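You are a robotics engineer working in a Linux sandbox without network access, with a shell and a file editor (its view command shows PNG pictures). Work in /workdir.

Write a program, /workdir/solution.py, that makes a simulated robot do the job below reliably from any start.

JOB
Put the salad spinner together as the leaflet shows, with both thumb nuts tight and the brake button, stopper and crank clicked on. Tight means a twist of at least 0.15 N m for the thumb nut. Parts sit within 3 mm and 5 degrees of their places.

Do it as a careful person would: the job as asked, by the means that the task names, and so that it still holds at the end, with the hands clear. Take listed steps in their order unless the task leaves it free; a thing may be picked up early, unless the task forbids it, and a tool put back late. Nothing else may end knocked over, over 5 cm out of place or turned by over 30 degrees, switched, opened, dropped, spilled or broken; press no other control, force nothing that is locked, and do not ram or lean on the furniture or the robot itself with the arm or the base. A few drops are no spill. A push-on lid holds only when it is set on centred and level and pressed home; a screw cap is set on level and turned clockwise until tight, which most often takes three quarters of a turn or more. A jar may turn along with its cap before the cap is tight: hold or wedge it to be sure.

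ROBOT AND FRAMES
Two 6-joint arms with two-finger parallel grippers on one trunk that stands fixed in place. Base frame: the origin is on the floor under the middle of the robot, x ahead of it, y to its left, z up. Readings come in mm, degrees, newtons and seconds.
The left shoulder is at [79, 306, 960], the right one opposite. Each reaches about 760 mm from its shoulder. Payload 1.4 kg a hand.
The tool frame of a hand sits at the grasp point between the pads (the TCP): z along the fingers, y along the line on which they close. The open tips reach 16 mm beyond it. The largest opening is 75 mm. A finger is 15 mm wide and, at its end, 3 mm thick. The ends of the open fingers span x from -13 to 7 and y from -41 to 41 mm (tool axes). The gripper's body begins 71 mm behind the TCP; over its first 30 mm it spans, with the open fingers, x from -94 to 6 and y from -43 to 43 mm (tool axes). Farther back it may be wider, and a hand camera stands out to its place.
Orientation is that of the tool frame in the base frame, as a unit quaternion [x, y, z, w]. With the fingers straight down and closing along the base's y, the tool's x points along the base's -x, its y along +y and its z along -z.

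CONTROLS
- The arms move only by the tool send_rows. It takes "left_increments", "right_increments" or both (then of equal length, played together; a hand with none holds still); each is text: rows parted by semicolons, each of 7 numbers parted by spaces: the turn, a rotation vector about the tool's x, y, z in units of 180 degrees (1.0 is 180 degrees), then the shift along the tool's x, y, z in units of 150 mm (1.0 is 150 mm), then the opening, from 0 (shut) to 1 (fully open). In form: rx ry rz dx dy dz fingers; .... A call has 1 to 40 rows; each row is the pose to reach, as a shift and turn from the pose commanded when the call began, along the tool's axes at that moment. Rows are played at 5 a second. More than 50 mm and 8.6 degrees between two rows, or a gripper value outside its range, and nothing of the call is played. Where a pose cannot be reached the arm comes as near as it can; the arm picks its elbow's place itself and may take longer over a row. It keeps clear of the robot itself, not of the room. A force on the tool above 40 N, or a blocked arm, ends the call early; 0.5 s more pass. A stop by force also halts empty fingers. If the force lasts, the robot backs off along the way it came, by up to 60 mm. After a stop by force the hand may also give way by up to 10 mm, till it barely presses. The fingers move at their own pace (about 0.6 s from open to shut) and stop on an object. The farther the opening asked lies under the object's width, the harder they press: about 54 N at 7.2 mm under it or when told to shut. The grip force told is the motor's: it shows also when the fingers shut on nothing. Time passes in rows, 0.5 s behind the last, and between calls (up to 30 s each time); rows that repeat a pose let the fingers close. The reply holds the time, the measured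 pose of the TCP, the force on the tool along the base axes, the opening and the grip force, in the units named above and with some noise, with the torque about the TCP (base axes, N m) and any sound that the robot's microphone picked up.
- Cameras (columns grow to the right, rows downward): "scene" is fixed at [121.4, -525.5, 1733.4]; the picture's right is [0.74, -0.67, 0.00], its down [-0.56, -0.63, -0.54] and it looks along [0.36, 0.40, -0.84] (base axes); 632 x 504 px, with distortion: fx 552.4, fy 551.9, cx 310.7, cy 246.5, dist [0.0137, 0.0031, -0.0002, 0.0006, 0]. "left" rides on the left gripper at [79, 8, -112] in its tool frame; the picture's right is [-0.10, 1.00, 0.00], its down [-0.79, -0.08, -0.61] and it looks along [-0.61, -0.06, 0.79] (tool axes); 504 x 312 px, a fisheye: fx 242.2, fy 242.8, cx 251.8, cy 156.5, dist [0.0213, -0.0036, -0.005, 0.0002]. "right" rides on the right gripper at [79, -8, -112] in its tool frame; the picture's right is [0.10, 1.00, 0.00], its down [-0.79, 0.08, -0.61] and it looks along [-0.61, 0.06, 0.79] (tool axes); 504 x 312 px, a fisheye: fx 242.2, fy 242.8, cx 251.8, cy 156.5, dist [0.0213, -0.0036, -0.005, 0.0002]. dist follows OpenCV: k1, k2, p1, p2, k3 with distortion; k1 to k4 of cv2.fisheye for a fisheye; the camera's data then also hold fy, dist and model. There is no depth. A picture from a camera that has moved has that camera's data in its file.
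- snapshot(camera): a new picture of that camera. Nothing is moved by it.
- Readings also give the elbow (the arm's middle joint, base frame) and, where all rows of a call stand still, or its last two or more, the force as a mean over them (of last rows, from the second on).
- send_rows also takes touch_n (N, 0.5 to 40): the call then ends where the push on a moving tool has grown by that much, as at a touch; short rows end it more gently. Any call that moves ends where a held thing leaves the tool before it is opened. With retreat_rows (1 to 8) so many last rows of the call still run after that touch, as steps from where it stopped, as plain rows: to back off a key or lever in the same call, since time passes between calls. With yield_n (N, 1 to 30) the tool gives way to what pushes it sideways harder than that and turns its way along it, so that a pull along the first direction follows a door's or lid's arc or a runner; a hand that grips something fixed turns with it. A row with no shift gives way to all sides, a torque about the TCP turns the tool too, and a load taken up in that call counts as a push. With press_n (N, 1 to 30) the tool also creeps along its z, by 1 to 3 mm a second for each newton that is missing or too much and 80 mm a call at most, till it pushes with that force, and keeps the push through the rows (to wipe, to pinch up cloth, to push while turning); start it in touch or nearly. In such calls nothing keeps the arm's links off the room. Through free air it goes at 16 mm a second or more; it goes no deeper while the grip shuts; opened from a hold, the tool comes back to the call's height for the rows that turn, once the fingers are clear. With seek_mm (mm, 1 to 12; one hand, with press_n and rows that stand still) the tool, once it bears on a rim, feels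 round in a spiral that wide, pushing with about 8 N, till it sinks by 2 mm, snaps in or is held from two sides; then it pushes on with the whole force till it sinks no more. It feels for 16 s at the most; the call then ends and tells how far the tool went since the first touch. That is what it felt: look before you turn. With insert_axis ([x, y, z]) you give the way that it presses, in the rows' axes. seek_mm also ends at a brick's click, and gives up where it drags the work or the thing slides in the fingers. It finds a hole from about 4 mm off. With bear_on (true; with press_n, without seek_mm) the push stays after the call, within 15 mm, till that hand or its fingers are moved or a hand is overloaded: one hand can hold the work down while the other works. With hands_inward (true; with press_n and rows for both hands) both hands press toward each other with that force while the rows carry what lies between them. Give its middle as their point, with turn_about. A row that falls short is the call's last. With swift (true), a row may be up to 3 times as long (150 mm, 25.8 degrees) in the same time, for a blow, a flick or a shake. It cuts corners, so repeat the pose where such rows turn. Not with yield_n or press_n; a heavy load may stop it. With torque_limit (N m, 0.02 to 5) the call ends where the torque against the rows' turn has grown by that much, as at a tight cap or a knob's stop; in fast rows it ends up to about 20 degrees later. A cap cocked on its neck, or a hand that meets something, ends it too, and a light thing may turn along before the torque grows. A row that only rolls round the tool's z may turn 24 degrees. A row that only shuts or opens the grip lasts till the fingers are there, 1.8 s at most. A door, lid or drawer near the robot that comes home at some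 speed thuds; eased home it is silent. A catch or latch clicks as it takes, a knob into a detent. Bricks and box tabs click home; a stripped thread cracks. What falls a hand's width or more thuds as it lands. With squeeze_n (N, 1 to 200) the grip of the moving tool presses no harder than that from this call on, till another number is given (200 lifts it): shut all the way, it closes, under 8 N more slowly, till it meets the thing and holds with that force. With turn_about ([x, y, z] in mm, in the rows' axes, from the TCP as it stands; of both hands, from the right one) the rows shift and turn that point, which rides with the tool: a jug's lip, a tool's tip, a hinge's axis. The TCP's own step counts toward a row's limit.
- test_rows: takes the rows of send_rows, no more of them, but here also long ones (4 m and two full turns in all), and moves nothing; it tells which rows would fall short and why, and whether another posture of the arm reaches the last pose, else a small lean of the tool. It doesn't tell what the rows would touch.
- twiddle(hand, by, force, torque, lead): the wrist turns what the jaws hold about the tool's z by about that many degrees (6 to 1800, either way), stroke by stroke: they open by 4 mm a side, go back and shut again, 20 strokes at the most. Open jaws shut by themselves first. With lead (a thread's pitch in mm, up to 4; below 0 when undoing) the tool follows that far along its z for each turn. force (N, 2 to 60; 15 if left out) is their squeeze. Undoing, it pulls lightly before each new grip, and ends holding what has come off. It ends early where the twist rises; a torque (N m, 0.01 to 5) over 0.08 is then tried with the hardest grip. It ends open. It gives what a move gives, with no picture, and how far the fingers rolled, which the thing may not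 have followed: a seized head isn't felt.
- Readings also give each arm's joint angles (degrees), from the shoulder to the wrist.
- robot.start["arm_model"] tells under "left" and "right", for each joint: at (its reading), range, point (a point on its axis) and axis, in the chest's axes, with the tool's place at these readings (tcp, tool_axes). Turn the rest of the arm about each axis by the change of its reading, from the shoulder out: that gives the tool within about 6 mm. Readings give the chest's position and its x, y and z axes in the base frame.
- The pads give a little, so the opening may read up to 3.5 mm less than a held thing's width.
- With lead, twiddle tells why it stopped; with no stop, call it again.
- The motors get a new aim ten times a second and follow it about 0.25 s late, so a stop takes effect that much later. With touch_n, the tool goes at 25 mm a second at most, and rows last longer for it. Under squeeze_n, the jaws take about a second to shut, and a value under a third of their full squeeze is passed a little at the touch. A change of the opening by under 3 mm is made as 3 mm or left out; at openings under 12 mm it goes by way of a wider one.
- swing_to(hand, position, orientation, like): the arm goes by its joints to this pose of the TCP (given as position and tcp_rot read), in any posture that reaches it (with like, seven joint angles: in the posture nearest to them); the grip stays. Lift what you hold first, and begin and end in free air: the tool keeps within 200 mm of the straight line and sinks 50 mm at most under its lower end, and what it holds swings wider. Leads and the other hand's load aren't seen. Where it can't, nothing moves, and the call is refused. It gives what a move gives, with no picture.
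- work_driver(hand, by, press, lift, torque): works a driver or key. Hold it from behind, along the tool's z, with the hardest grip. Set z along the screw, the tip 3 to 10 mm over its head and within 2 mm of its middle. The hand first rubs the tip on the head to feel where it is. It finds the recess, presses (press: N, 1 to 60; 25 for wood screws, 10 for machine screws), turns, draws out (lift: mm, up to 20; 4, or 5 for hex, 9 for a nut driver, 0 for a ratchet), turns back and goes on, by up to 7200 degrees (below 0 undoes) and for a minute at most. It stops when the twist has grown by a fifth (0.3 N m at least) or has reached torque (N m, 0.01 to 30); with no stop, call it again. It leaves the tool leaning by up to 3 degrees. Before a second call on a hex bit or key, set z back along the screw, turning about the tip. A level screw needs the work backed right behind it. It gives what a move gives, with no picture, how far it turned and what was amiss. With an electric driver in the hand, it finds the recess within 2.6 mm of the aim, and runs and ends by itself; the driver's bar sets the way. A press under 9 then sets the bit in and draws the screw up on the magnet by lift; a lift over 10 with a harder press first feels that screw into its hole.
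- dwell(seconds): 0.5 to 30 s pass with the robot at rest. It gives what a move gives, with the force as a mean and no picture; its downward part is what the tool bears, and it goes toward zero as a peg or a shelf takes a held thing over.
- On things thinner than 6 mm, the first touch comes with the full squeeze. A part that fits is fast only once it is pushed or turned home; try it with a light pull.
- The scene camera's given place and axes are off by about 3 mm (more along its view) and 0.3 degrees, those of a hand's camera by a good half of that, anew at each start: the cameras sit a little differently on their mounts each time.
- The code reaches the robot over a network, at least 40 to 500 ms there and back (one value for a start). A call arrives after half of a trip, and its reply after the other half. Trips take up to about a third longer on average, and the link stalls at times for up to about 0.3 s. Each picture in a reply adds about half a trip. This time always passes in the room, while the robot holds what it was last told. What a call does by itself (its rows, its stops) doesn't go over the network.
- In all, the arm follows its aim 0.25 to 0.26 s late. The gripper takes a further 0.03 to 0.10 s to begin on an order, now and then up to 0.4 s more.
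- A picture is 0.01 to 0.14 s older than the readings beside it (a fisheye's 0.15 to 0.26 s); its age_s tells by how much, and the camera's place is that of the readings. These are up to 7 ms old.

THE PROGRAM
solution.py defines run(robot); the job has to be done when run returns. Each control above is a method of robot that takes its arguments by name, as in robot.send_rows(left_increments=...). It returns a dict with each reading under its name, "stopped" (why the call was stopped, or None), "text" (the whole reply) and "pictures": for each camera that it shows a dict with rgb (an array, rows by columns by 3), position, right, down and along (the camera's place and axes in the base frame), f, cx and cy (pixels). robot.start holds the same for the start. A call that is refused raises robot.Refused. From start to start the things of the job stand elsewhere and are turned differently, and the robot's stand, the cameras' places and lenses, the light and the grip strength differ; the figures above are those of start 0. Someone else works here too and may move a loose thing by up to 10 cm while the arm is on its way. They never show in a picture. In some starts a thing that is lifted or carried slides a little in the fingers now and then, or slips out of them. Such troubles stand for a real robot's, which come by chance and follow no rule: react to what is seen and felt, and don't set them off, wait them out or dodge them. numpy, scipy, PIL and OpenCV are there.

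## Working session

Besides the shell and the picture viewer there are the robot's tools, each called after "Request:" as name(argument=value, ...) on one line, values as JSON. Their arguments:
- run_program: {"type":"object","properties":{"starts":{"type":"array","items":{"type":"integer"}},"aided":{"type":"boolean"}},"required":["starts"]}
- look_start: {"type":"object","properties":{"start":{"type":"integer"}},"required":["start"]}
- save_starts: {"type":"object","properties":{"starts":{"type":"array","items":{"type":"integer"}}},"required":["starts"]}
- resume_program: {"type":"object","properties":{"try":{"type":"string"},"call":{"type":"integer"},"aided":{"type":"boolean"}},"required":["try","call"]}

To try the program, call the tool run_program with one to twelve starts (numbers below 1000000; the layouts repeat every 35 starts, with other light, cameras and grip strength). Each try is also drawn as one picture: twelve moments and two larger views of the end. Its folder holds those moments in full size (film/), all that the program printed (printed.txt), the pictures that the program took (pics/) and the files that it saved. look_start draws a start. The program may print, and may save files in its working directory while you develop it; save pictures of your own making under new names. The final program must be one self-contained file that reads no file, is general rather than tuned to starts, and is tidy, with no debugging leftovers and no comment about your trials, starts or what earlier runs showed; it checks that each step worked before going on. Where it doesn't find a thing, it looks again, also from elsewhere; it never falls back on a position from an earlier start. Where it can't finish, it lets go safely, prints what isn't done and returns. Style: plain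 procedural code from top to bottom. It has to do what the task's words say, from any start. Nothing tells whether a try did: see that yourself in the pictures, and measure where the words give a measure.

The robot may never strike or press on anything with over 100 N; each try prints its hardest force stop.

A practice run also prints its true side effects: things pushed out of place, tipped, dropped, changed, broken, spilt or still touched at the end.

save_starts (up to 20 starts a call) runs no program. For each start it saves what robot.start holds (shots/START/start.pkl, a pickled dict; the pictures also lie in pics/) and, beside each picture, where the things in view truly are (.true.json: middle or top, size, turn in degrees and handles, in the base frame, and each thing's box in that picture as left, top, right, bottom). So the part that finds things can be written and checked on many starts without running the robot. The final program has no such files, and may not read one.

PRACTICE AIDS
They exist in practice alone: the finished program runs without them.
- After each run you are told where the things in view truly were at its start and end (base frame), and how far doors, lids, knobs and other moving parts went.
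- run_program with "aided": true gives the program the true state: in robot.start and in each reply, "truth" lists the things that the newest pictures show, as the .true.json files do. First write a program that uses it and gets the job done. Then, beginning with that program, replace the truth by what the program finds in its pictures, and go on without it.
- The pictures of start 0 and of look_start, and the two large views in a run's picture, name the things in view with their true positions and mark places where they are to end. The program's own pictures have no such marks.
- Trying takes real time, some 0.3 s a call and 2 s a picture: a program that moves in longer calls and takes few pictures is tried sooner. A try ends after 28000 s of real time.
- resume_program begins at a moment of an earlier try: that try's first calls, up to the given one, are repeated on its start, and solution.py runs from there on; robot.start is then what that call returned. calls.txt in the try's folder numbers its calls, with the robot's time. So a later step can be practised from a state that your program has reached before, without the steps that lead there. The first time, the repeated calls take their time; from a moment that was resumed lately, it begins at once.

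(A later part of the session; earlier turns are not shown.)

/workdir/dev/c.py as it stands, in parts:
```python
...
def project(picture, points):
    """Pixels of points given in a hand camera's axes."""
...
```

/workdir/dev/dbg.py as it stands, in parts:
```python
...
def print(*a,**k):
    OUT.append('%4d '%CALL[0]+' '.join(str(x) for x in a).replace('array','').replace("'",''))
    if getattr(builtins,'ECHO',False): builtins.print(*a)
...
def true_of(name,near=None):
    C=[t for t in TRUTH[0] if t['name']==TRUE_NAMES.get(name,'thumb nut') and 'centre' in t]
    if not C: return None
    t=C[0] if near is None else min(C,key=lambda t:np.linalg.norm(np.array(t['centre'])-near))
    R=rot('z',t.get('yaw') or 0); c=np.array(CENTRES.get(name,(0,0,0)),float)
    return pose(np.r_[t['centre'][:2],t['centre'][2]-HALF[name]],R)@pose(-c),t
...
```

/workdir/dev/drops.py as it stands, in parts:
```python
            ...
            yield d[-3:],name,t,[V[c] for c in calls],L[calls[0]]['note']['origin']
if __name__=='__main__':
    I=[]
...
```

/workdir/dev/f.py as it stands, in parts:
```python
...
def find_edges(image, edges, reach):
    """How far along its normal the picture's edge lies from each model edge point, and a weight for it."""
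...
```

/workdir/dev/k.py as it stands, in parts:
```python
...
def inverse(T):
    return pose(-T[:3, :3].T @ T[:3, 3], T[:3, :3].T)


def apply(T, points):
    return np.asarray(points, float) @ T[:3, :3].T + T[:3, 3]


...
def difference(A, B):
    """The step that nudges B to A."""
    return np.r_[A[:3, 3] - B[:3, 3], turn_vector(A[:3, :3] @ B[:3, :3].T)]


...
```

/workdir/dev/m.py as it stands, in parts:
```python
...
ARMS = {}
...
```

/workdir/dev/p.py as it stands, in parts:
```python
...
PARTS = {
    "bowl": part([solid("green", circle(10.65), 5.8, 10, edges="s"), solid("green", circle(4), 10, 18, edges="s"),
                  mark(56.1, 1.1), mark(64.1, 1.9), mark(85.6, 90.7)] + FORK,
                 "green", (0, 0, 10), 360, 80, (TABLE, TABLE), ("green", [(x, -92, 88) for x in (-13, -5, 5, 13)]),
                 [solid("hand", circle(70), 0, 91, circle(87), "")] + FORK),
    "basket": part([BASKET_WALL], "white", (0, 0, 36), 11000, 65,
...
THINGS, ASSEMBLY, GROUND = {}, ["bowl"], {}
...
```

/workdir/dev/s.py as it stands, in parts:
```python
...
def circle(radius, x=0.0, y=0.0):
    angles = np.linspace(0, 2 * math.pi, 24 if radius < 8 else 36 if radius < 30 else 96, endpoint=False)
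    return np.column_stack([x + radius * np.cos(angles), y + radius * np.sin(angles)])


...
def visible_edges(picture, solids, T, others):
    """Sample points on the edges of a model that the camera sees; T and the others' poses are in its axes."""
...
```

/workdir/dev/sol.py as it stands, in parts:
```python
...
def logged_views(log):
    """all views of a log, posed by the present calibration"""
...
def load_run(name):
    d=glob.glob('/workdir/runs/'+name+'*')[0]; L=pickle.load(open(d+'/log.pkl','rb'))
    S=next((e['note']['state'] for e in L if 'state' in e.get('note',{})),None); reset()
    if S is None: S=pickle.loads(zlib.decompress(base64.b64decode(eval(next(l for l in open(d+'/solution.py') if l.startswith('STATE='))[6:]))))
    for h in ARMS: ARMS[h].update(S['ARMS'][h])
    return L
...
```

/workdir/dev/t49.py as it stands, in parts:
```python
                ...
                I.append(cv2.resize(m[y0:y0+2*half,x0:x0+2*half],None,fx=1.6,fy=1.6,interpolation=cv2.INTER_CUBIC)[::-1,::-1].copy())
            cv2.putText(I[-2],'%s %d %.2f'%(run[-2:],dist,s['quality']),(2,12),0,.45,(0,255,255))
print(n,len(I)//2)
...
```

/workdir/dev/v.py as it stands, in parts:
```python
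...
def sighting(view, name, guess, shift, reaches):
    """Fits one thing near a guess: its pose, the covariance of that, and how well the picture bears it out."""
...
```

```bash
cd /workdir/runs; for s in 223 225 226 227 228 230; do echo "=== $s"; grep -E "DROP|STOOD|trouble|examine|stand up" 044_start$s/out.txt | cut -c1-130 | awk '{k=$2 $3 $4 $5 $6; c[k]++; if (c[k]<=2) print}' | head -40; done
```

```text
=== 223
 281 setup trouble cover the cover isnt where it was
 302 DROP first nut ([395.0, -440.0, 755.0], tilt, 73)
 341 trouble: the first nut wasnt found
 377 trouble: the first nut wasnt found
 588 STOOD first nut False ([395.0, -440.0, 755.0], tilt, 73)
 607 DROP spring ([536.0, -356.0, 750.0], tilt, 90)
 617   examine spring 90:0.72 90:0.72 E[-1.4 -11.4 13.5 y0 t90]
 617   stand up spring from 90 to 10 [ 410. -362.  745.]
 677   examine spring 0:0.91 0:0.91 0:0.91 0:0.91 0:0.91 0:0.91 0:0.91 90:0.56 E[0.8 0.3 0.0 y0 t0]
 678 STOOD spring True ([581.0, -312.0, 753.0], tilt, 0)
 697 DROP button ([328.0, -349.0, 758.0], tilt, 90)
 707   examine button 90:0.77 0:0.46 E[9.5 6.2 10.5 y0 t90]
 707   stand up button from 90 to 90 [ 346. -320.  758.]
 735   examine button 90:0.77 E[11.2 -0.1 10.6 y0 t90]
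 735   stand up button from 90 to 90 [ 346. -320.  758.]
 762   examine button 90:0.76 E[11.6 -1.4 10.5 y0 t90]
 788   examine button 90:0.76 E[10.4 -0.2 10.6 y0 t90]
 813   examine button 90:0.72 E[10.5 -0.8 10.6 y0 t90]
 831 trouble: the button wont stand upright
 846   examine button 90:0.75 0:0.43 E[10.2 -2.6 10.5 y0 t90]
 873   examine button 90:0.75 E[11.2 -1.9 10.5 y0 t90]
 900   examine button 90:0.73 E[11.1 -2.7 10.6 y0 t90]
 928   examine button 90:0.74 E[10.8 -0.1 10.6 y0 t90]
 957   examine button 90:0.74 E[10.3 -0.2 10.6 y0 t90]
 977 trouble: the button wont stand upright
 992   examine button 90:0.71 E[11.0 -2.6 10.6 y0 t90]
1018   examine button 90:0.72 E[10.7 -1.7 10.6 y0 t90]
1045   examine button 90:0.74 E[10.2 1.9 10.5 y0 t90]
1073   examine button 90:0.75 E[10.7 -0.5 10.5 y0 t90]
1099   examine button 90:0.76 E[10.8 -1.1 10.5 y0 t90]
1134   examine button 90:0.75 E[10.3 1.2 10.5 y0 t90]
1160   examine button 90:0.74 90:0.74 0:0.42 E[10.6 -2.4 10.5 y0 t90]
1186   examine button 90:0.74 90:0.74 90:0.74 0:0.42 E[10.6 -0.2 10.5 y0 t90]
1214   examine button 90:0.73 E[11.3 -0.5 10.5 y0 t90]
1240   examine button 90:0.74 90:0.74 E[10.3 0.9 10.5 y0 t90]
1273   examine button 90:0.72 E[11.1 -0.4 10.5 y0 t90]
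1299   examine button 90:0.76 E[10.6 -0.4 10.6 y0 t90]
1328   examine button 90:0.67 E[10.6 -0.6 10.6 y0 t90]
1356   examine button 90:0.72 E[10.3 1.3 10.5 y0 t90]
1382   examine button 90:0.75 E[10.6 -0.5 10.6 y0 t90]
=== 225
 270 setup trouble cover the left arm was stopped: stopped in row 5 (left hand): the held thing left the tool; the commanded pose 
 293 DROP stopper ([384.0, -410.0, 755.0], tilt, 90)
 303   examine stopper 90:0.78 0:0.49 E[3.0 7.6 9.7 y0 t90]
 303   stand up stopper from 90 to 12 [ 387. -519.  741.]
 330   examine stopper 0:0.79 12:0.65 180:0.61 90:0.60 E[1.5 -0.4 -0.3 y0 t0]
 331 STOOD stopper True ([389.0, -521.0, 750.0], tilt, 0)
 348 DROP button ([384.0, -291.0, 758.0], tilt, 90)
 358   examine button 90:0.81 E[-3.4 9.2 10.5 y0 t90]
 358   stand up button from 90 to 12 [ 408. -300.  746.]
 385   examine button 180:0.93 0:0.86 12:0.65 E[-0.4 -3.3 21.7 y0 t180]
 385   stand up button from 180 to 102 [ 408. -256.  762.]
 412   examine button 90:0.82 102:0.40 E[4.6 -9.3 10.5 y0 t90]
 412   stand up button from 90 to 12 [ 411. -242.  746.]
 439   examine button 0:0.88 12:0.51 E[-0.7 -0.5 -0.3 y0 t0]
 440 STOOD button True ([415.0, -240.0, 754.0], tilt, 0)
 458 DROP spring ([458.0, -123.0, 747.0], tilt, 90)
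 471   examine spring 90:0.63 E[99.8 308.8 16.5 y0 t90]
 471 trouble: neither hand can take the spring to its place
 484   examine spring 90:0.62 E[100.1 308.3 16.5 y0 t90]
 484 trouble: neither hand can take the spring to its place
 497   examine spring 90:0.63 E[100.5 308.4 16.5 y0 t90]
 510   examine spring 90:0.62 E[99.9 309.0 16.5 y0 t90]
 523   examine spring 90:0.71 E[100.2 308.0 16.5 y0 t90]
 536   examine spring 90:0.66 E[99.9 307.8 16.5 y0 t90]
 549   examine spring 90:0.68 E[100.6 309.0 16.5 y0 t90]
 562   examine spring 90:0.63 E[100.1 308.4 16.5 y0 t90]
 563 STOOD spring False ([458.0, -123.0, 747.0], tilt, 90)
 584 DROP crank ([564.0, -392.0, 761.0], tilt, 0)
=== 226
 315 DROP cover ([443.0, 352.0, 760.0], tilt, 173)
 325   examine cover 174:0.98 0:0.57 E[0.6 1.4 16.2 y0 t173]
 325   stand up cover from 180 to 66 [534. 280. 767.]
 354   examine cover 0:0.94 E[-0.2 1.8 -0.2 y-0 t0]
 355 STOOD cover True ([485.0, 278.0, 753.0], tilt, 0)
 372 DROP stopper ([406.0, -407.0, 755.0], tilt, 90)
 382   examine stopper 90:0.82 180:0.66 0:0.57 E[-4.9 7.8 9.7 y0 t90]
 382   stand up stopper from 90 to 90 [ 412. -559.  751.]
 409   examine stopper 90:0.82 0:0.65 E[11.5 0.7 9.7 y0 t90]
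 409   stand up stopper from 90 to 12 [ 407. -559.  741.]
 437   examine stopper 0:0.88 12:0.70 180:0.61 90:0.51 E[2.8 -1.0 -0.3 y0 t0]
 438 STOOD stopper True ([404.0, -557.0, 750.0], tilt, 0)
 455 DROP button ([383.0, -392.0, 759.0], tilt, 155)
 465   examine button 180:0.54 90:0.44 E[3.0 0.4 16.7 y0 t155]
 465   stand up button from 180 to 102 [ 428. -364.  762.]
 467 trouble: the button isnt where it was
 482   examine button 180:0.53 90:0.49 E[3.0 -1.6 16.7 y0 t155]
 482   stand up button from 180 to 102 [ 428. -384.  762.]
 484 trouble: the button isnt where it was
 497   examine button 180:0.49 90:0.44 E[3.5 -1.7 16.7 y0 t155]
 512   examine button 180:0.51 E[3.5 -0.9 16.7 y0 t155]
 527   examine button 180:0.54 90:0.45 E[3.8 -1.4 16.7 y0 t155]
 542   examine button 180:0.54 90:0.51 E[3.4 -0.9 16.7 y0 t155]
 557   examine button 180:0.51 90:0.44 E[3.6 -2.3 16.7 y0 t155]
 572   examine button 180:0.52 90:0.50 E[3.0 -2.3 16.7 y0 t155]
 575 STOOD button False ([383.0, -392.0, 759.0], tilt, 155)
 596 DROP first nut ([414.0, -382.0, 755.0], tilt, 71)
 606   examine first nut 73:0.68 73:0.68 90:0.55 E[7.8 12.7 9.5 y0 t71]
 606 trouble: neither hand can take the first nut to its place
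 619   examine first nut 73:0.73 90:0.58 E[7.5 12.5 9.5 y0 t71]
 619 trouble: neither hand can take the first nut to its place
 632   examine first nut 73:0.73 90:0.59 E[8.0 13.3 9.5 y0 t71]
 645   examine first nut 73:0.73 90:0.54 E[7.4 12.2 9.5 y0 t71]
 658   examine first nut 73:0.74 90:0.53 E[7.8 11.6 9.5 y0 t71]
 671   examine first nut 73:0.75 90:0.60 0:0.41 E[7.8 12.5 9.5 y0 t71]
 684   examine first nut 73:0.71 90:0.56 E[7.6 11.5 9.5 y0 t71]
 697   examine first nut 73:0.73 90:0.51 E[7.3 11.8 9.5 y0 t71]
 698 STOOD first nut False ([414.0, -382.0, 755.0], tilt, 71)
 720 DROP spring ([569.0, -119.0, 747.0], tilt, 90)
 734   examine spring 90:0.76 90:0.76 90:0.76 90:0.76 90:0.76 90:0.76 E[1.4 10.4 12.5 y0 t90]
=== 227
 281 DROP cover ([363.0, 392.0, 759.0], tilt, 175)
 291   examine cover 176:0.90 E[0.9 1.8 15.2 y0 t175]
 291   stand up cover from 180 to 66 [410. 364. 767.]
 320   examine cover 0:0.96 E[0.7 1.4 -0.1 y0 t0]
 321 STOOD cover True ([408.0, 322.0, 753.0], tilt, 0)
 339 DROP spring ([291.0, -95.0, 747.0], tilt, 90)
 351   examine spring 90:0.53 0:0.34 E[-8.7 -12.0 12.5 y0 t90]
 351   stand up spring from 90 to 90 [336. 120. 746.]
 354 trouble: the spring isnt where it was
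 441 trouble: the spring wasnt found
 513 trouble: the spring wasnt found
 904 STOOD spring False ([295.0, -19.0, 746.0], tilt, 90)
 927 DROP button ([350.0, -273.0, 754.0], tilt, 180)
 937   examine button 180:0.89 0:0.80 0:0.80 0:0.80 90:0.47 E[-0.4 -1.1 21.7 y0 t180]
 937   stand up button from 180 to 102 [ 368. -304.  762.]
 965   examine button 90:0.75 102:0.48 E[5.3 10.7 10.5 y0 t90]
 965   stand up button from 90 to 12 [ 371. -318.  746.]
 993   examine button 0:0.82 90:0.52 12:0.49 E[-0.4 -0.7 -0.3 y0 t0]
 994 STOOD button True ([378.0, -318.0, 754.0], tilt, 0)
1013 DROP crank ([521.0, -418.0, 761.0], tilt, 0)
1029 DROP stopper ([310.0, -245.0, 755.0], tilt, 90)
1039   examine stopper 90:0.74 180:0.56 0:0.51 E[-6.0 8.2 9.7 y0 t90]
1039   stand up stopper from 90 to 90 [ 352. -240.  755.]
1068   examine stopper 90:0.71 180:0.68 0:0.61 E[9.7 -1.8 9.7 y0 t90]
1068   stand up stopper from 90 to 90 [ 352. -240.  755.]
1094   examine stopper 90:0.70 180:0.66 0:0.61 E[9.8 1.0 9.7 y0 t90]
1122   examine stopper 90:0.75 180:0.65 0:0.59 E[9.3 -0.6 9.7 y0 t90]
1151   examine stopper 0:0.74 12:0.61 180:0.60 90:0.60 E[-0.5 0.0 -0.3 y0 t0]
1152 STOOD stopper True ([400.0, -247.0, 754.0], tilt, 0)
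=== 228
 304 setup trouble cover the right arm was stopped: out of reach
 329 DROP crank ([536.0, -546.0, 761.0], tilt, 0)
 339   examine crank 0:0.77 E[4.9 -0.7 -0.7 y4 t0]
 340 STOOD crank True ([536.0, -546.0, 761.0], tilt, 0)
 357 DROP spring ([181.0, -43.0, 52.0], tilt, 90)
 470 trouble: the spring wasnt found
 569   examine spring 90:0.45 
 569   stand up spring from 90 to 10 [408. 260. 745.]
 581 trouble: the grip on the spring is wrong
 598   examine spring 90:0.51 
 598   stand up spring from 90 to 10 [390. 402. 741.]
 600 trouble: the spring isnt where it was
 617   examine spring 90:0.43 
 619 trouble: the spring isnt where it was
 640   examine spring 90:0.63 90:0.63 
 745 trouble: the spring wasnt found
 970 STOOD spring False None
 990 DROP button ([347.0, -450.0, 754.0], tilt, 0)
1000   examine button 0:0.85 0:0.85 90:0.43 E[2.1 0.1 0.5 y0 t0]
1001 STOOD button True ([347.0, -450.0, 754.0], tilt, 0)
1017 DROP stopper ([324.0, -558.0, 755.0], tilt, 90)
1027   examine stopper 90:0.78 180:0.58 0:0.54 E[-1.9 -8.6 9.7 y0 t90]
1027   stand up stopper from 90 to 12 [ 371. -363.  745.]
1055   examine stopper 12:0.81 0:0.78 90:0.46 E[2.0 -2.0 1.3 y0 t0]
1056 STOOD stopper True ([370.0, -364.0, 754.0], tilt, 0)
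=== 230
 306 DROP cover ([341.0, 143.0, 765.0], tilt, 167)
 318   examine cover 178:0.78 2:0.66 E[1.4 0.2 7.9 y1 t167]
 318   stand up cover from 180 to 89 [440. 163. 770.]
 347   examine cover 176:0.85 0:0.45 E[-0.9 1.7 17.2 y-0 t174]
 347   stand up cover from 180 to 180 [418. 200. 762.]
 375   examine cover 179:0.87 E[-0.1 2.1 18.6 y1 t180]
 401   examine cover 180:0.85 E[0.8 1.4 18.5 y0 t180]
 428   examine cover 90:0.76 E[0.5 -16.9 -18.9 y35 t90]
 428   stand up cover from 90 to 40 [465. 180. 760.]
 445 trouble: the cover wont stand upright
 462   examine cover 0:0.93 E[1.0 1.7 -0.3 y1 t0]
 463 STOOD cover True ([440.0, 179.0, 753.0], tilt, 0)
 481 DROP stopper ([376.0, -455.0, 758.0], tilt, 127)
 491   examine stopper 90:0.59 180:0.51 E[-0.9 -11.9 6.7 y0 t127]
 491   stand up stopper from 90 to 12 [ 390. -337.  745.]
 520   examine stopper 90:0.85 180:0.60 E[-0.6 10.9 9.7 y0 t90]
 520   stand up stopper from 90 to 12 [ 390. -337.  745.]
 522 trouble: the right arm cant reach its aim
 535   examine stopper 90:0.82 180:0.59 E[-0.4 9.3 9.7 y0 t90]
 537 trouble: the right arm cant reach its aim
 550   examine stopper 90:0.81 180:0.63 0:0.53 E[-0.9 10.0 9.7 y0 t90]
 576   examine stopper 0:0.76 12:0.67 180:0.58 90:0.52 E[-1.1 -0.2 -0.3 y0 t0]
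 577 STOOD stopper True ([397.0, -336.0, 754.0], tilt, 0)
 594 DROP spring ([304.0, -439.0, 7.0], tilt, 90)
 697 trouble: the spring wasnt found
 807 trouble: the spring wasnt found
 879   examine spring 90:0.82 90:0.82 
 879 trouble: neither hand can take the spring to its place
 894   examine spring 90:0.84 90:0.84 
 894 trouble: neither hand can take the spring to its place
 909   examine spring 90:0.81 
 924   examine spring 90:0.83 
 939   examine spring 90:0.81 90:0.81 
 954   examine spring 90:0.83 90:0.83 
 955 STOOD spring False None
 975 DROP button ([399.0, -403.0, 758.0], tilt, 90)
 985   examine button 90:0.81 90:0.81 E[-7.0 -8.7 10.5 y0 t90]
 985   stand up button from 90 to 12 [ 388. -419.  746.]
1018   examine button 0:0.90 12:0.58 90:0.51 E[-0.9 -1.3 -0.3 y0 t0]
1019 STOOD button True ([392.0, -419.0, 754.0], tilt, 0)
```

```bash
cd /workdir/dev; cat f.py m.py; cat ov.py pc.py t60.py sol.py
```

```text
# ---------------------------------------------------------------- colours and edges

# Each colour is a stretch in the plane of log(red / green) and log(blue / green), from glossy to deep, and so wide.
COLOURS = {
    "green": ((-0.36, -0.34), (-1.3, -1.2), 0.16), "lime": ((-0.16, -0.6), (-0.3, -1.7), 0.13),
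    "yellow": ((0.1, -0.72), (0.2, -1.9), 0.11), "orange": ((0.42, -0.76), (0.65, -1.6), 0.14),
    "red": ((0.75, -0.12), (1.7, -0.5), 0.2), "blue": ((-0.2, 0.25), (-1.0, 0.8), 0.14),
    "white": ((0.0, 0.0), (0.01, -0.04), 0.11), "black": ((0.04, 0.0), (-0.25, -0.25), 0.13),
    "steel": ((0.0, 0.0), (0.01, -0.04), 0.11),
}


def balanced(rgb):
    """The picture with the gripper's grey made neutral and the bright areas brought to one level."""
    image = rgb.astype(np.float32)
    grey = image[272:304, 190:320].mean((0, 1)) + 20.0
    image *= grey.mean() / grey
    return image * (180.0 / max(60.0, float(np.percentile(image[:240, 30:474].max(2), 85))))


def likeness(colour, rgb):
    """From 0 to 1: how much balanced pixels look like the colour."""
    logs = np.log(np.maximum(rgb, 0) + 8.0)
    start, end, width = (np.array(value) for value in COLOURS[colour])
    offset, way = np.stack([logs[..., 0] - logs[..., 1], logs[..., 2] - logs[..., 1]], -1) - start, end - start
    offset -= np.clip(offset @ way / (way @ way), 0, 1)[..., None] * way
    match = np.exp(-np.sum(offset ** 2, -1) / (2 * width ** 2))
    if colour == "white":
        match *= np.clip((rgb.max(-1) - 55.0) / 35.0, 0, 1)
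    if colour == "black":
        match = np.maximum(match * np.clip((115.0 - rgb.max(-1)) / 35.0, 0, 1), np.clip((38.0 - rgb.max(-1)) / 12.0, 0, 1))
    return match


def grey_specks(image):
    """From 0 to 1: how much greyer a small spot is than the coloured ground around it; a dark spot counts for more."""
    logs = np.log(cv2.GaussianBlur(image, (0, 0), 0.6) + 8.0)
    tones = np.dstack([np.linalg.norm(logs[..., ::2] - logs[..., 1:2], axis=2), logs[..., 1] - 2])
    tint, light = (cv2.medianBlur(np.clip(70 * tones[..., k], 0, 255).astype(np.uint8), 41) / 70.0 for k in (0, 1))
    specks = np.clip((tint - tones[..., 0]) / np.maximum(tint, 0.3) * np.clip(2.2 + 12 * (light - tones[..., 1]), 2.2, 6), 0, 1)
    for step, size in ((cv2.MORPH_CLOSE, 7), (cv2.MORPH_OPEN, 5)):
        specks = cv2.morphologyEx(specks, step, cv2.getStructuringElement(cv2.MORPH_ELLIPSE, (size, size)))
    return specks


def sample(image, pixels):
    pixels = pixels.astype(np.float32)
    return cv2.remap(image, pixels[..., 0], pixels[..., 1], cv2.INTER_CUBIC, borderMode=cv2.BORDER_REPLICATE)


def find_edges(image, edges, reach):
    """How far along its normal the picture's edge lies from each model edge point, and a weight for it."""
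    steps = np.arange(-reach - 3.0, reach + 3.25, 0.5)
    profile = sample(image, edges["pixel"][:, None] + steps[:, None] * edges["normal"][:, None])
    slope = np.linalg.norm(profile[:, 7:-5] - profile[:, 5:-7], axis=2)
    before, after = (np.linalg.norm(profile[:, a:len(steps) - 12 + a] - profile[:, a - 2:len(steps) - 14 + a], axis=2) for a in (6, 8))
    steps = steps[6:-6]
    trust = np.ones_like(slope)
    for colour in set(edges["colour"][~edges["crease"]]):
        rows = (edges["colour"] == colour) & ~edges["crease"]
        match = likeness(colour, profile[rows])
        level = profile[rows].max(2)
        darker = np.clip(3.5 - 5 * level[:, 9:-3] / (level[:, 3:-9] + 1), 0, 1) * (colour == "green")
        outside = np.minimum(match[:, 11:-1], match[:, 9:-3]) * (1 - darker)
        trust[rows] = np.clip(np.max([match[:, :-12], match[:, 1:-11], match[:, 3:-9]], 0) - outside, 0, 1)
    trust[edges["crease"]] = np.abs(steps) <= (2.0 if reach <= 3 else -1.0)
    score = np.minimum(slope, 30.0) * trust * (slope >= before) * (slope > after) * (1 - 0.4 * np.abs(steps) / reach)
    rows, best = np.arange(len(score)), score.argmax(1)
    peak, low, high = slope[rows, best], before[rows, best], after[rows, best]
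    offset = steps[best] + 0.25 * (high - low) / np.maximum(2 * peak - low - high, 1e-6)
    weight = np.clip((peak - 4.0) / 10.0, 0, 1) * np.clip(2 * trust[rows, best] - 0.4, 0, 1) * (score[rows, best] > 0)
    return np.where(weight > 0, offset, 0.0), weight


def find_wire(specks, edges, reach):
    """The same for a coil: its whole outline is shifted to where it best encloses a grey speck."""
    steps = np.arange(-reach, reach + 0.1, reach / 8)
    shifts = np.array([(x, y) for x in steps for y in steps])
    inner, outer = (np.mean([sample(specks, shifts[:, None] + edges["pixel"] + step * edges["normal"]) for step in band], 0)
                    for band in ((-0.5, -1.5, -2.5), (1.0, 2.0, 3.0)))
    score = (inner - outer).mean(1)
    share = np.exp((score - score.max()) / 0.02)
    return edges["normal"] @ (share @ shifts / share.sum()), np.clip((inner - outer)[score.argmax()] * 1.5 - 0.2, 0, 1)


def fit(view, solids, place, spread, reaches, others):
    """Fits a model to the picture's edges.

    place(x) gives its pose in the camera's axes, and spread how far each x may lie from zero.
    Returns x, its covariance, from 0 to 1 how much of the model's edges was found, and which of its key edges were.
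    """
    picture, spread = view["picture"], np.asarray(spread, float)
    x = np.zeros(len(spread))
    for reach in reaches:
        edges = visible_edges(picture, solids, place(x), others + view["hand"])
        if len(edges["pixel"]) < 8:
            return x, np.diag(spread ** 2), 0.0, np.zeros(0)
        wire = solids[0]["colour"] == "wire"
        offset, weights = find_wire(colour_map(view, "wire"), edges, reach) if wire else find_edges(view["image"], edges, reach)
        target = edges["pixel"] + offset[:, None] * edges["normal"]

        def misfit(x):
            return np.sum((project(picture, apply(place(x), edges["point"])) - target) * edges["normal"], 1)

        error = misfit(x)
        slopes = np.column_stack([(misfit(x + 0.01 * unit) - error) / 0.01 for unit in np.eye(len(x))])
        step = np.zeros(len(x))
        for scale in (0.6, 0.35, 0.25, 0.25):
            trust = weights / (1 + ((error + slopes @ step) / (scale * reach)) ** 2) ** 2 / (0.3 * reach) ** 2
            information = slopes.T @ (slopes * trust[:, None]) + np.diag(spread ** -2)
            step = -np.linalg.solve(information, slopes.T @ (trust * error) + x / spread ** 2)
        x = x + step
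    agree = (np.abs(misfit(x)) < 1.0) & (weights > 0.2)
    share = np.minimum(1.0, 20.0 / np.maximum(np.bincount(edges["source"][:, 0]), 1))[edges["source"][:, 0]]
    view["matches"] = [(edges, target, weights)]  #D
    key = np.array(["k" in piece["edges"] for piece in solids])[edges["source"][:, 0]]
    return x, np.linalg.inv(information), float(share @ agree / (share.sum() + 2)), agree[key]


# ---------------------------------------------------------------- moving the arms

FRICTION = np.array([0.35, 1.45, 1.0, 0.7, 0.6, 0.6])
STIFFNESS = np.radians([80.0, 80.0, 80.0, 10.0, 10.0, 10.0])
SHAKE, WRIST = FRICTION * [1, 1, 1, -1, 1, -1], np.array([0, 0, 0, 1, 1, 1])
CRUISE = TABLE + 185.0
HAND_CORNERS = [(x, side * y, z) for side in (-1, 1) for x, y, z in ((10, 62, -71), (-94, 62, -71), (110, 35, -88), (110, 35, -130))]

# An arm's errors: six joint offsets, the shift and turn of its camera, the shoulder's give, and the shift of its
# TCP in a middle posture, where the offsets act by these levers.
ERROR_SPREAD = np.r_[1.0, 1.0, 1.2, [2.7] * 3, [1.6] * 3, [0.2] * 3, 0.05, [2.5] * 3]
LEVERS = jacobian("left", solve_joints("left", pose([400, 300, 850], DOWN)))[:3]
ARMS = {}


class Trouble(Exception):
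    """A step went otherwise than planned."""


def new_arm(reply, hand):
    return {"errors": np.zeros(16), "calibrated": False, "sag": np.array([0, 0.17, 0.17, 0, 0, 0]), "reply": reply,
            "command": joints_of(reply, hand), "stopped": False, "opening": 1.0, "heard": "", "held": None}


def joint_errors(errors, q):
    load = 8.4 * np.sin(np.radians(q[..., 1:2])) + 3.5 * np.sin(np.radians(q[..., 1:2] + q[..., 2:3] + 76)) - 6.0
    return errors[:6] + (0.06 + errors[12]) * load * np.eye(6)[1]


def true_tool(hand, q, errors=None):
    errors = ARMS[hand]["errors"] if errors is None else errors
    return shifted(forward(hand, q + joint_errors(errors, q)), errors[13:] - LEVERS @ errors[:6])


def readings_at(hand, T):
    """The joint readings that truly put the TCP at a pose, or at each of an array of poses; NaN near a joint's limit."""
    errors = ARMS[hand]["errors"]
    q = solve_joints(hand, shifted(T, LEVERS @ errors[:6] - errors[13:]))
    q = q - joint_errors(errors, q)
    return np.where(np.all((q > JOINT_LOW + 2) & (q < JOINT_HIGH - 2) & (q[..., 2:3] > -66), -1, keepdims=True), q, np.nan)


def joints_for(hand, T):
    """The joint readings for a pose of the TCP, or None if it is out of reach or near the robot's own body."""
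    q = readings_at(hand, T)
    if np.isnan(q[0]) or (T[0, 3] < 240 and T[2, 3] < 880):
        return None
    corners = apply(forward(hand, q), HAND_CORNERS)
    if np.any((corners[:, 0] < 172) & (corners[:, 2] < 860)) or np.hypot(*(corners - ARM_BASE[hand])[:, :2].T).min() < 85:
        return None
    return q


def read_joints(hand):
    """The joint readings, refined by the finer reading of the TCP's position."""
    reply = ARMS[hand]["reply"]
    q = joints_of(reply, hand)
    levers = jacobian(hand, q)[:3]
    return q + levers.T @ np.linalg.solve(levers @ levers.T + 10 * np.eye(3), reply[hand + "_position"] - forward(hand, q)[:3, 3])


def aim(hand):
    return true_tool(hand, ARMS[hand]["command"])


def rows_text(steps, opening):
    return "; ".join(" ".join("%.7f" % v for v in (*turn_vector(D[:3, :3]) / 180, *D[:3, 3] / 150, opening)) for D in steps)


def play(robot, hand, rows):
    """Runs the arm through rows of joint angles."""
    arm = ARMS[hand]
    fine = [arm["command"]]
    for q in rows:
        step = difference(forward(hand, q), forward(hand, fine[-1]))
        count = int(max(np.linalg.norm(step[:3]) / 49, np.linalg.norm(step[3:]) / 8.4)) + 1
        fine += list(np.linspace(fine[-1], q, count + 1)[1:])
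    for first in range(1, len(fine), 40):
        origin, batch = inverse(forward(hand, arm["command"])), fine[first:first + 40]
        text = rows_text([origin @ forward(hand, q) for q in batch], arm["opening"])
        arm["reply"] = robot.send_rows(**{hand + "_increments": text})
        arm["command"] = batch[-1]
        arm["heard"] += str(arm["reply"].get("heard") or "")
        robot.note(cmd=arm["command"], hand=hand)  #D
        if arm["reply"]["stopped"] or "out of reach" in arm["reply"]["text"]:
            arm["command"], arm["stopped"] = read_joints(hand), True
            raise Trouble("the %s arm was stopped: %s" % (hand, arm["reply"]["stopped"] or "out of reach"))


def swing(robot, hand, q):
    """Goes to joint angles from any commanded pose."""
    T = forward(hand, q)
    ARMS[hand]["reply"] = reply = robot.swing_to(hand=hand, position=T[:3, 3].tolist(),
                                                 orientation=Rotation.from_matrix(T[:3, :3]).as_quat().tolist())
    ARMS[hand]["command"], ARMS[hand]["stopped"] = q, bool(reply["stopped"])
    if reply["stopped"]:
        ARMS[hand]["command"] = read_joints(hand)
        raise Trouble("the %s arm was stopped: %s" % (hand, reply["stopped"]))


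def straight(hand, A, B):
    """Joint angles along the straight way from one pose of the TCP to another."""
    step = difference(B, A)
    count = int(max(np.linalg.norm(step[:3]) / 15, np.linalg.norm(step[3:]) / 5)) + 1
    way = [joints_for(hand, nudged(A, step * (k + 1) / count)) for k in range(count)]
    if way[-1] is None:
        raise Trouble("the %s arm can't reach its aim" % hand)
    return [q for q in way if q is not None]


def paced(hand, way, pace=32.0):
    """Rows along a way of joint angles that starts at the commanded ones, easing in and out."""
    way = np.array([ARMS[hand]["command"]] + list(way))
    steps = [difference(forward(hand, b), forward(hand, a)) for a, b in zip(way, way[1:])]
    marks = np.cumsum([0] + [1e-6 + max(np.linalg.norm(s[:3]), 5 * np.linalg.norm(s[3:])) / pace for s in steps])
    count = int(marks[-1]) + 3
    speed = np.minimum(np.minimum(np.arange(1, count + 1), np.arange(count, 0, -1)), 3)
    return [np.array([np.interp(s, marks, angles) for angles in way.T]) for s in np.cumsum(speed) / speed.sum() * marks[-1]]


def raised(hand, T, height):
    """T brought up to a height; drawn toward the arm's base and tilted outward as far as the reach there asks for."""
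    T = shifted(T, UP * max(0.0, height - T[2, 3]))
    inward, sideways, _ = rot("z", bearing(ARM_BASE[hand] - T[:3, 3])).T
    return next((P for P in (nudged(T, k * np.r_[5 * inward, 1.2 * sideways]) for k in range(30)) if joints_for(hand, P) is not None), T)


def way_up(hand, T, height):
    """Joint angles from T up to a height, as straight and as far as the arm's reach allows."""
    levels = np.linspace(T[2, 3], height, int((height - T[2, 3]) / 12) + 2)[1:] if height > T[2, 3] else []
    return [q for q in (joints_for(hand, raised(hand, T, level)) for level in levels) if q is not None]


def way_over(hand, T, height):
    """Up to a height, across, and down to T."""
    rise = [ARMS[hand]["command"]] + way_up(hand, aim(hand), height)
    fall = way_up(hand, T, height)[::-1] + straight(hand, T, T)
    least = min(true_tool(hand, q)[2, 3] for q in (rise[-1], fall[0])) - 15
    across = [([q] + way_up(hand, true_tool(hand, q), least))[-1] for q in np.linspace(rise[-1], fall[0], 9)[1:]]
    return rise[1:] + across + fall[1:]


def leading(hand, rows):
    """The rows with each joint led by its friction, so that the arm doesn't trail them."""
    steps = np.diff([ARMS[hand]["command"]] + rows, axis=0)
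    lead, led = np.zeros(6), []
    for q, step in zip(rows, steps):
        lead = np.clip(lead + 4 * step, -0.85 * FRICTION, 0.85 * FRICTION)
        led.append(q + lead)
    return led + led[-1:] + rows[-1:]


def settling(q, joints=1, size=1.6, count=12):
    """Rows that shake the joints ever less about q, so that friction leaves them close to it."""
    sizes = np.linspace(size, 0.7, count) * (-1) ** np.arange(count)
    return [q + SHAKE * joints * sizes[0] / 2] + [q + SHAKE * joints * size for size in np.repeat(sizes, 2)[1:]] + [q]


def travel(robot, hand, T, height=CRUISE):
    play(robot, hand, leading(hand, paced(hand, way_over(hand, T, height))))


def move(robot, hand, T, pace=20.0):
    play(robot, hand, leading(hand, paced(hand, straight(hand, aim(hand), T), pace)))


def arrive(robot, hand, goal, tolerance=1.3):
    """Settles the arm on joint angles that it is near to."""
    arm = ARMS[hand]
    for attempt in range(6):
        play(robot, hand, settling(goal - arm["sag"], size=1.5, count=10))
        miss = read_joints(hand) - goal
        arm["sag"] = arm["sag"] + miss * [0.3, 0.6, 0.6, 0.3, 0.3, 0.3]
        print('    arrive',(jacobian(hand, goal)[:3] @ miss).round(1))  #D
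        if np.linalg.norm(jacobian(hand, goal)[:3] @ miss * [1, 1, 0.7]) < tolerance * max(1, attempt):
            break


def finger_gap(hand):
    return ARMS[hand]["reply"][hand + "_finger_gap"]


def set_fingers(robot, hand, width, rows=4):
    ARMS[hand]["opening"] = min(1.0, width / 75.0)
    play(robot, hand, [ARMS[hand]["command"]] * rows)


def lift(robot, hand, height, pace=10.0):
    way = way_up(hand, aim(hand), aim(hand)[2, 3] + height)
    if way:
        play(robot, hand, leading(hand, paced(hand, way, pace)))


def rest_pose(hand):
    return pose([270.0, ARM_BASE[hand][1] * 1.25, TABLE + 250], DOWN)
"""ov.py RUN calls name [zoom] : crops of the snapshots at these calls, with the model drawn at the true pose (relative to the calibrated camera)"""
from sol import *
L=load_run(sys.argv[1]); f=L[0].get('first',0); calls=eval(sys.argv[2]); name=sys.argv[3]; z=float(sys.argv[4]) if len(sys.argv)>4 else 3; half=int(sys.argv[5]) if len(sys.argv)>5 else 55
V=[v for v in logged_views(L) if v['call']+f in calls]; I=[]
for v in V:
    TRUTH[0]=v['truth']; r=true_of(name,v['tool'][:3,3])
    c=project(v['picture'],apply(inverse(v['camera']),apply(r[0],PARTS[name]['seed']))) if r else np.array([252,146])
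    x0=int(np.clip(c[0]-half,0,504-2*half)); y0=int(np.clip(c[1]-half,0,312-2*half))
    im=cv2.resize(v['picture']['rgb'][y0:y0+2*half,x0:x0+2*half,::-1],None,fx=z,fy=z,interpolation=cv2.INTER_CUBIC)
    if r and len(sys.argv)>6:
        e=visible_edges(v['picture'],PARTS[name]['solids'],inverse(v['camera'])@r[0],v['hand'])
        for p in e['pixel']: cv2.circle(im,tuple(np.round((p-[x0,y0]+.5)*z-.5).astype(int)),1,(0,0,255),-1)
    im=im[::-1,::-1].copy(); cv2.putText(im,str(v['call']+f),(2,12),0,.45,(0,255,255)); I.append(im)
cols=4
while len(I)%cols: I.append(I[0]*0)
cv2.imwrite('/tmp/a.png',np.vstack([np.hstack(I[i:i+cols]) for i in range(0,len(I),cols)]))
import sys,pickle,glob,cv2,numpy as np
d=glob.glob('/workdir/runs/'+sys.argv[1])[0]; L=pickle.load(open(d+'/log.pkl','rb')); I=[]; cols=int(sys.argv[3]) if len(sys.argv)>3 else 3
first=L[0].get('first',0)
for k in eval(sys.argv[2]):
    for n,p in L[k-first]['reply']['pictures'].items():
        im=cv2.resize(p['rgb'],(504,312))[::-1,::-1,::-1].copy(); cv2.putText(im,'%d %s'%(k,n),(2,12),0,.45,(0,255,255)); I.append(im)
while len(I)%cols: I.append(I[0]*0)
cv2.imwrite('/tmp/a.png',np.vstack([np.hstack(I[i:i+cols]) for i in range(0,len(I),cols)]))
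import sys,pickle,glob,numpy as np
d=glob.glob('/workdir/runs/'+sys.argv[1])[0]; L=pickle.load(open(d+'/log.pkl','rb')); names=sys.argv[2].split(','); last={}
for i,c in enumerate(L):
    r=c['reply']
    if r.get('pictures'):
        for t in r.get('truth',[]):
            if t['name'] in names and 'centre' in t:
                v=np.r_[t['centre'],t.get('yaw') or 0]
                if t['name'] not in last or np.abs(v-last[t['name']]).max()>float(sys.argv[3]):
                    print(i,r.get('time'),t['name'],t['centre'],t.get('yaw'),t.get('tilt')); last[t['name']]=v
import os,sys
D=os.path.dirname(os.path.abspath(__file__))
import glob
for f in ['k.py','c.py','s.py','f.py','p.py','m.py','v.py','g.py','h.py']+sorted(os.path.basename(x) for x in glob.glob(D+'/j*.py'))+['dbg.py']:
    exec(compile(open(D+'/'+f).read(),f,'exec'))
del print
for h in ('left','right'): ARMS[h]=new_arm({h+"_joint angles":[0]*7},h)
_s=open(D+'/lib.py').read(); exec(_s[_s.index('def draw'):_s.index('def rectify')])
builtins.REPLAY=True
class Replay:
    class Refused(Exception): pass
    def __init__(s,path,first=0):
        s.log=pickle.load(open(glob.glob('/workdir/runs/'+path)[0]+'/log.pkl','rb')); s.i=first; s.start=s.log[first]['reply']
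    def __getattr__(s,n):
        def f(**k):
            s.i+=1
            if s.i>=len(s.log) or s.log[s.i]['name']!=n: raise EOFError('replay diverged at %d: %s'%(s.i,n))
            return s.log[s.i]['reply']
        return f
def reset():
    THINGS.clear()
    for h in ('left','right'): ARMS[h]=new_arm({h+"_joint angles":[0]*7},h)
def logged_views(log):
    """all views of a log, posed by the present calibration"""
    V=[]; gap={}
    for i,e in enumerate(log):
        for h in ARMS: gap[h]=e['reply'].get(h+'_finger_gap',gap.get(h))
        if e['name']=='snapshot' and e['args']['camera']!='scene':
            h=e['args']['camera']; p=e['reply']['pictures'][h]
            V.append(pose_view(dict(picture=p,image=balanced(p['rgb']),side=h,joints=solve_joints(h,camera_pose(p)@inverse(MOUNT[h])),gap=gap[h],call=i,truth=e['reply'].get('truth'))))
    return V
def true_pose(robot,n):
    t=robot.truth[TRUE_NAMES[n]]; R=rot('z',t['yaw']); return pose(np.r_[t['centre'][:2],t['foot_top_z'][0]],R)@pose(-np.array(CENTRES.get(n,(0,0,0)),float))
def load_run(name):
    d=glob.glob('/workdir/runs/'+name+'*')[0]; L=pickle.load(open(d+'/log.pkl','rb'))
    S=next((e['note']['state'] for e in L if 'state' in e.get('note',{})),None); reset()
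    if S is None: S=pickle.loads(zlib.decompress(base64.b64decode(eval(next(l for l in open(d+'/solution.py') if l.startswith('STATE='))[6:]))))
    for h in ARMS: ARMS[h].update(S['ARMS'][h])
    return L
def truth_pose(view,n):
    t=min((t for t in view['truth'] if t['name']==TRUE_NAMES.get(n,'thumb nut')),key=lambda t:np.linalg.norm(t['centre']-view['tool'][:3,3]),default=None)
    return t and pose(np.r_[t['centre'][:2],t['foot_top_z'][0]],rot('z',t['yaw']))@pose(-np.array(CENTRES.get(n,(0,0,0)),float))
```

```bash
cd /workdir/dev; cat > t77.py <<'E'
from sol import *
import collections
data=[]
for d in sorted(glob.glob('/workdir/runs/04[0124]_start*')):
    try: L=load_run(os.path.basename(d))
    except Exception as e: continue
    for v in logged_views(L):
        pre=L[v['call']].get('pre')
        if not pre or not v['truth']: continue
        st=pre['stack']; TRUTH[0]=v['truth']; r=true_of('crank')
        if not r or (r[1].get('tilt') or 0)>4: continue
        held=pre['held'] and pre['held']['name']=='crank'
        c=apply(inverse(v['camera']),r[0][:3,3])
        px=project(v['picture'],c)
        if held or (np.linalg.norm(c)<260 and abs(px[0]-252)<45 and 'crank' in pre['THINGS'] and 'crank' not in pre['ASSEMBLY'] and ('pick' in st or 'close_look' in st)):
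            data.append(dict(run=os.path.basename(d),v=v,T=r[0],held=bool(held),pre=pre,errors=ARMS[v['side']]['errors'].copy()))
pickle.dump(data,open('/tmp/crank.pkl','wb')); print(len(data),sum(d['held'] for d in data))
E
python3 t77.py; cat > t78.py <<'E'
from sol import *
data=pickle.load(open('/tmp/crank.pkl','rb'))
def bench(show=False):
    Q=[];E=[];I=[]
    for d in data:
        v=d['v']; ARMS[v['side']].update(errors=d['errors'],calibrated=True,held=None); THINGS.clear()
        s=sighting(v,'crank',d['T'],6,(10,6,3,2,2)); Q.append(s['quality']); E.append(np.linalg.norm(difference(s['pose'],d['T'])[:2]))
        if show and s['quality']<0.58: I.append((d,s))
    Q=np.array(Q);H=np.array([d['held'] for d in data])
    print('free',np.percentile(Q[~H],[0,5,25,50]),'held',np.percentile(Q[H],[0,5,25,50]),'err',np.percentile(E,[50,90,100]))
    return I
if __name__=='__main__':
    I=bench(True); print(len(I)); ims=[]
    for d,s in sorted(I,key=lambda a:a[1]['quality'])[:12]:
        v=d['v']; c=project(v['picture'],apply(inverse(v['camera']),apply(s['pose'],(0,0,10)))); half=60; z=2.5
        x0=int(np.clip(c[0]-half,0,504-2*half)); y0=int(np.clip(c[1]-half,0,312-2*half))
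        im=cv2.resize(np.clip(v['image'],0,255).astype(np.uint8)[y0:y0+2*half,x0:x0+2*half,::-1],None,fx=z,fy=z,interpolation=cv2.INTER_CUBIC)
        e=visible_edges(v['picture'],PARTS['crank']['solids'],inverse(v['camera'])@s['pose'],v['hand']); off,w=find_edges(v['image'],e,2)
        for p,o,ww in zip(e['pixel'],off,w): cv2.circle(im,tuple(np.round((p-[x0,y0]+.5)*z-.5).astype(int)),1,(0,200,0) if abs(o)<1 and ww>.2 else (0,0,255) if ww<=.2 else (255,0,0),-1)
        im=im[::-1,::-1].copy(); cv2.putText(im,'%s %d %.2f'%(d['run'][-3:],v['call'],s['quality']),(2,12),0,.45,(0,255,255)); ims.append(im)
    while len(ims)%4: ims.append(ims[0]*0)
    cv2.imwrite('/tmp/a.png',np.vstack([np.hstack(ims[i:i+4]) for i in range(0,len(ims),4)]))
E
python3 t78.py
```

```text
340 87
free [0.   0.49 0.68 0.74] held [0.45 0.52 0.62 0.66] err [ 2.32  4.33 10.94]
40Traceback (most recent call last):
  File "/workdir/dev/t78.py", line 18, in <module>
    e=visible_edges(v['picture'],PARTS['crank']['solids'],inverse(v['camera'])@s['pose'],v['hand']); off,w=find_edges(v['image'],e,2)
                                                                                                           ~~~~~~~~~~^^^^^^^^^^^^^^^^
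  File "f.py", line 56, in find_edges
    profile = sample(image, edges["pixel"][:, None] + steps[:, None] * edges["normal"][:, None])
  File "f.py", line 50, in sample
    return cv2.remap(image, pixels[..., 0], pixels[..., 1], cv2.INTER_CUBIC, borderMode=cv2.BORDER_REPLICATE)
           ~~~~~~~~~^^^^^^^^^^^^^^^^^^^^^^^^^^^^^^^^^^^^^^^^^^^^^^^^^^^^^^^^^^^^^^^^^^^^^^^^^^^^^^^^^^^^^^^^^
cv2.error: OpenCV(4.12.0) /io/opencv/modules/imgproc/src/imgwarp.cpp:1703: error: (-215:Assertion failed) !_map1.empty() in function 'remap'
```

View /tmp/a.png

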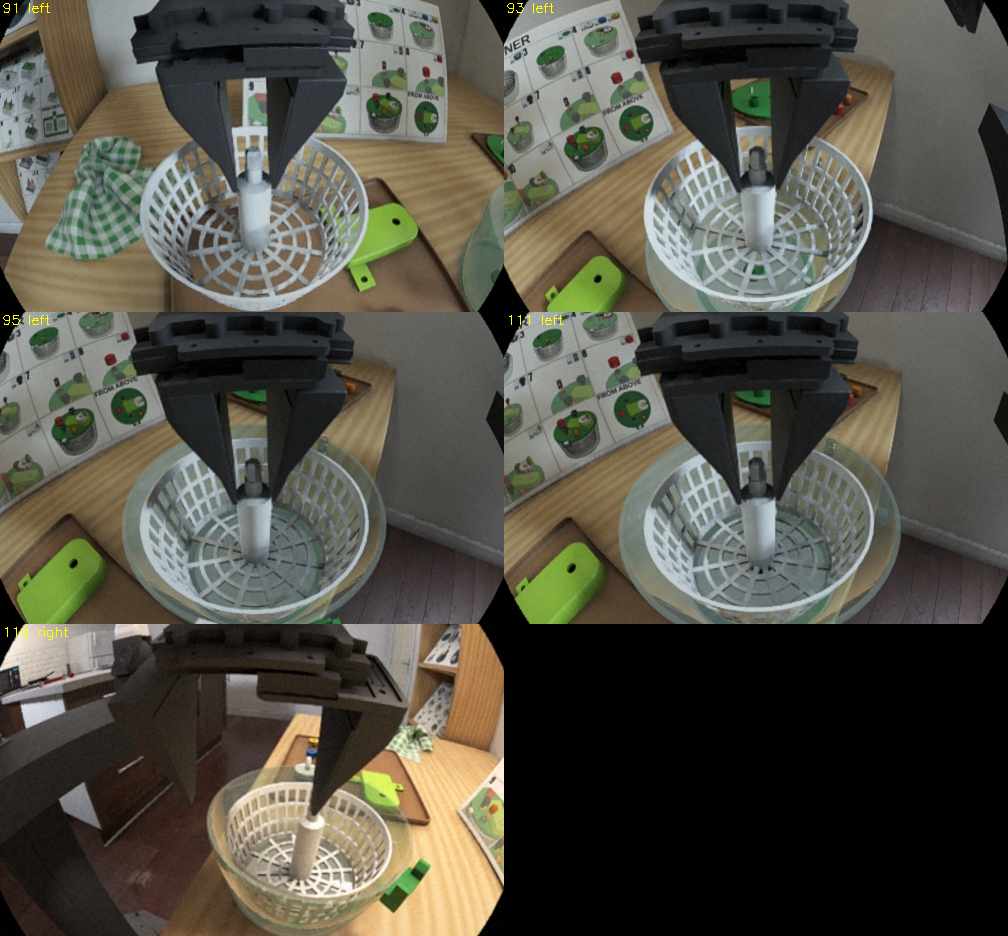

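```bash
cd /workdir/dev; sed -i "s/if show and s\['quality'\]<0.58/if show and 0.01<s['quality']<0.58/" t78.py; python3 t78.py
```

```text
free [0.   0.49 0.68 0.74] held [0.45 0.52 0.62 0.66] err [ 2.32  4.33 10.94]
36
```

View /tmp/a.png

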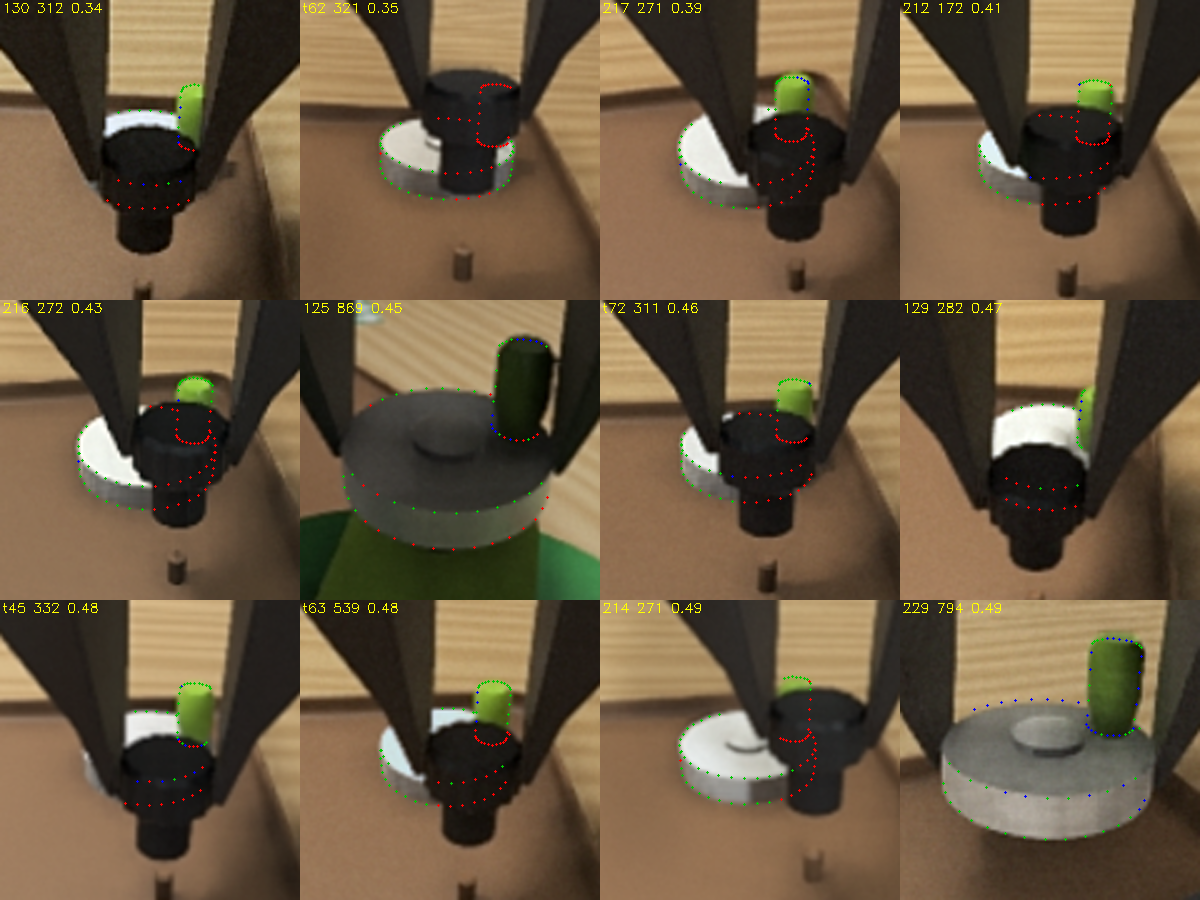

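```bash
cd /workdir/dev; python3 - <<'E'
import pickle
s=open('t78.py').read()
s=s.replace("data=pickle.load(open('/tmp/crank.pkl','rb'))","data=[d for d in pickle.load(open('/tmp/crank.pkl','rb')) if not d['pre']['held'] or d['held']]")
s=s.replace("s['quality']<0.58","s['quality']<0.62 and not d['held']")
open('t78.py','w').write(s)
E
python3 t78.py
```

```text
free [0.   0.61 0.71 0.76] held [0.45 0.52 0.62 0.66] err [ 2.31  4.31 10.94]
10
```

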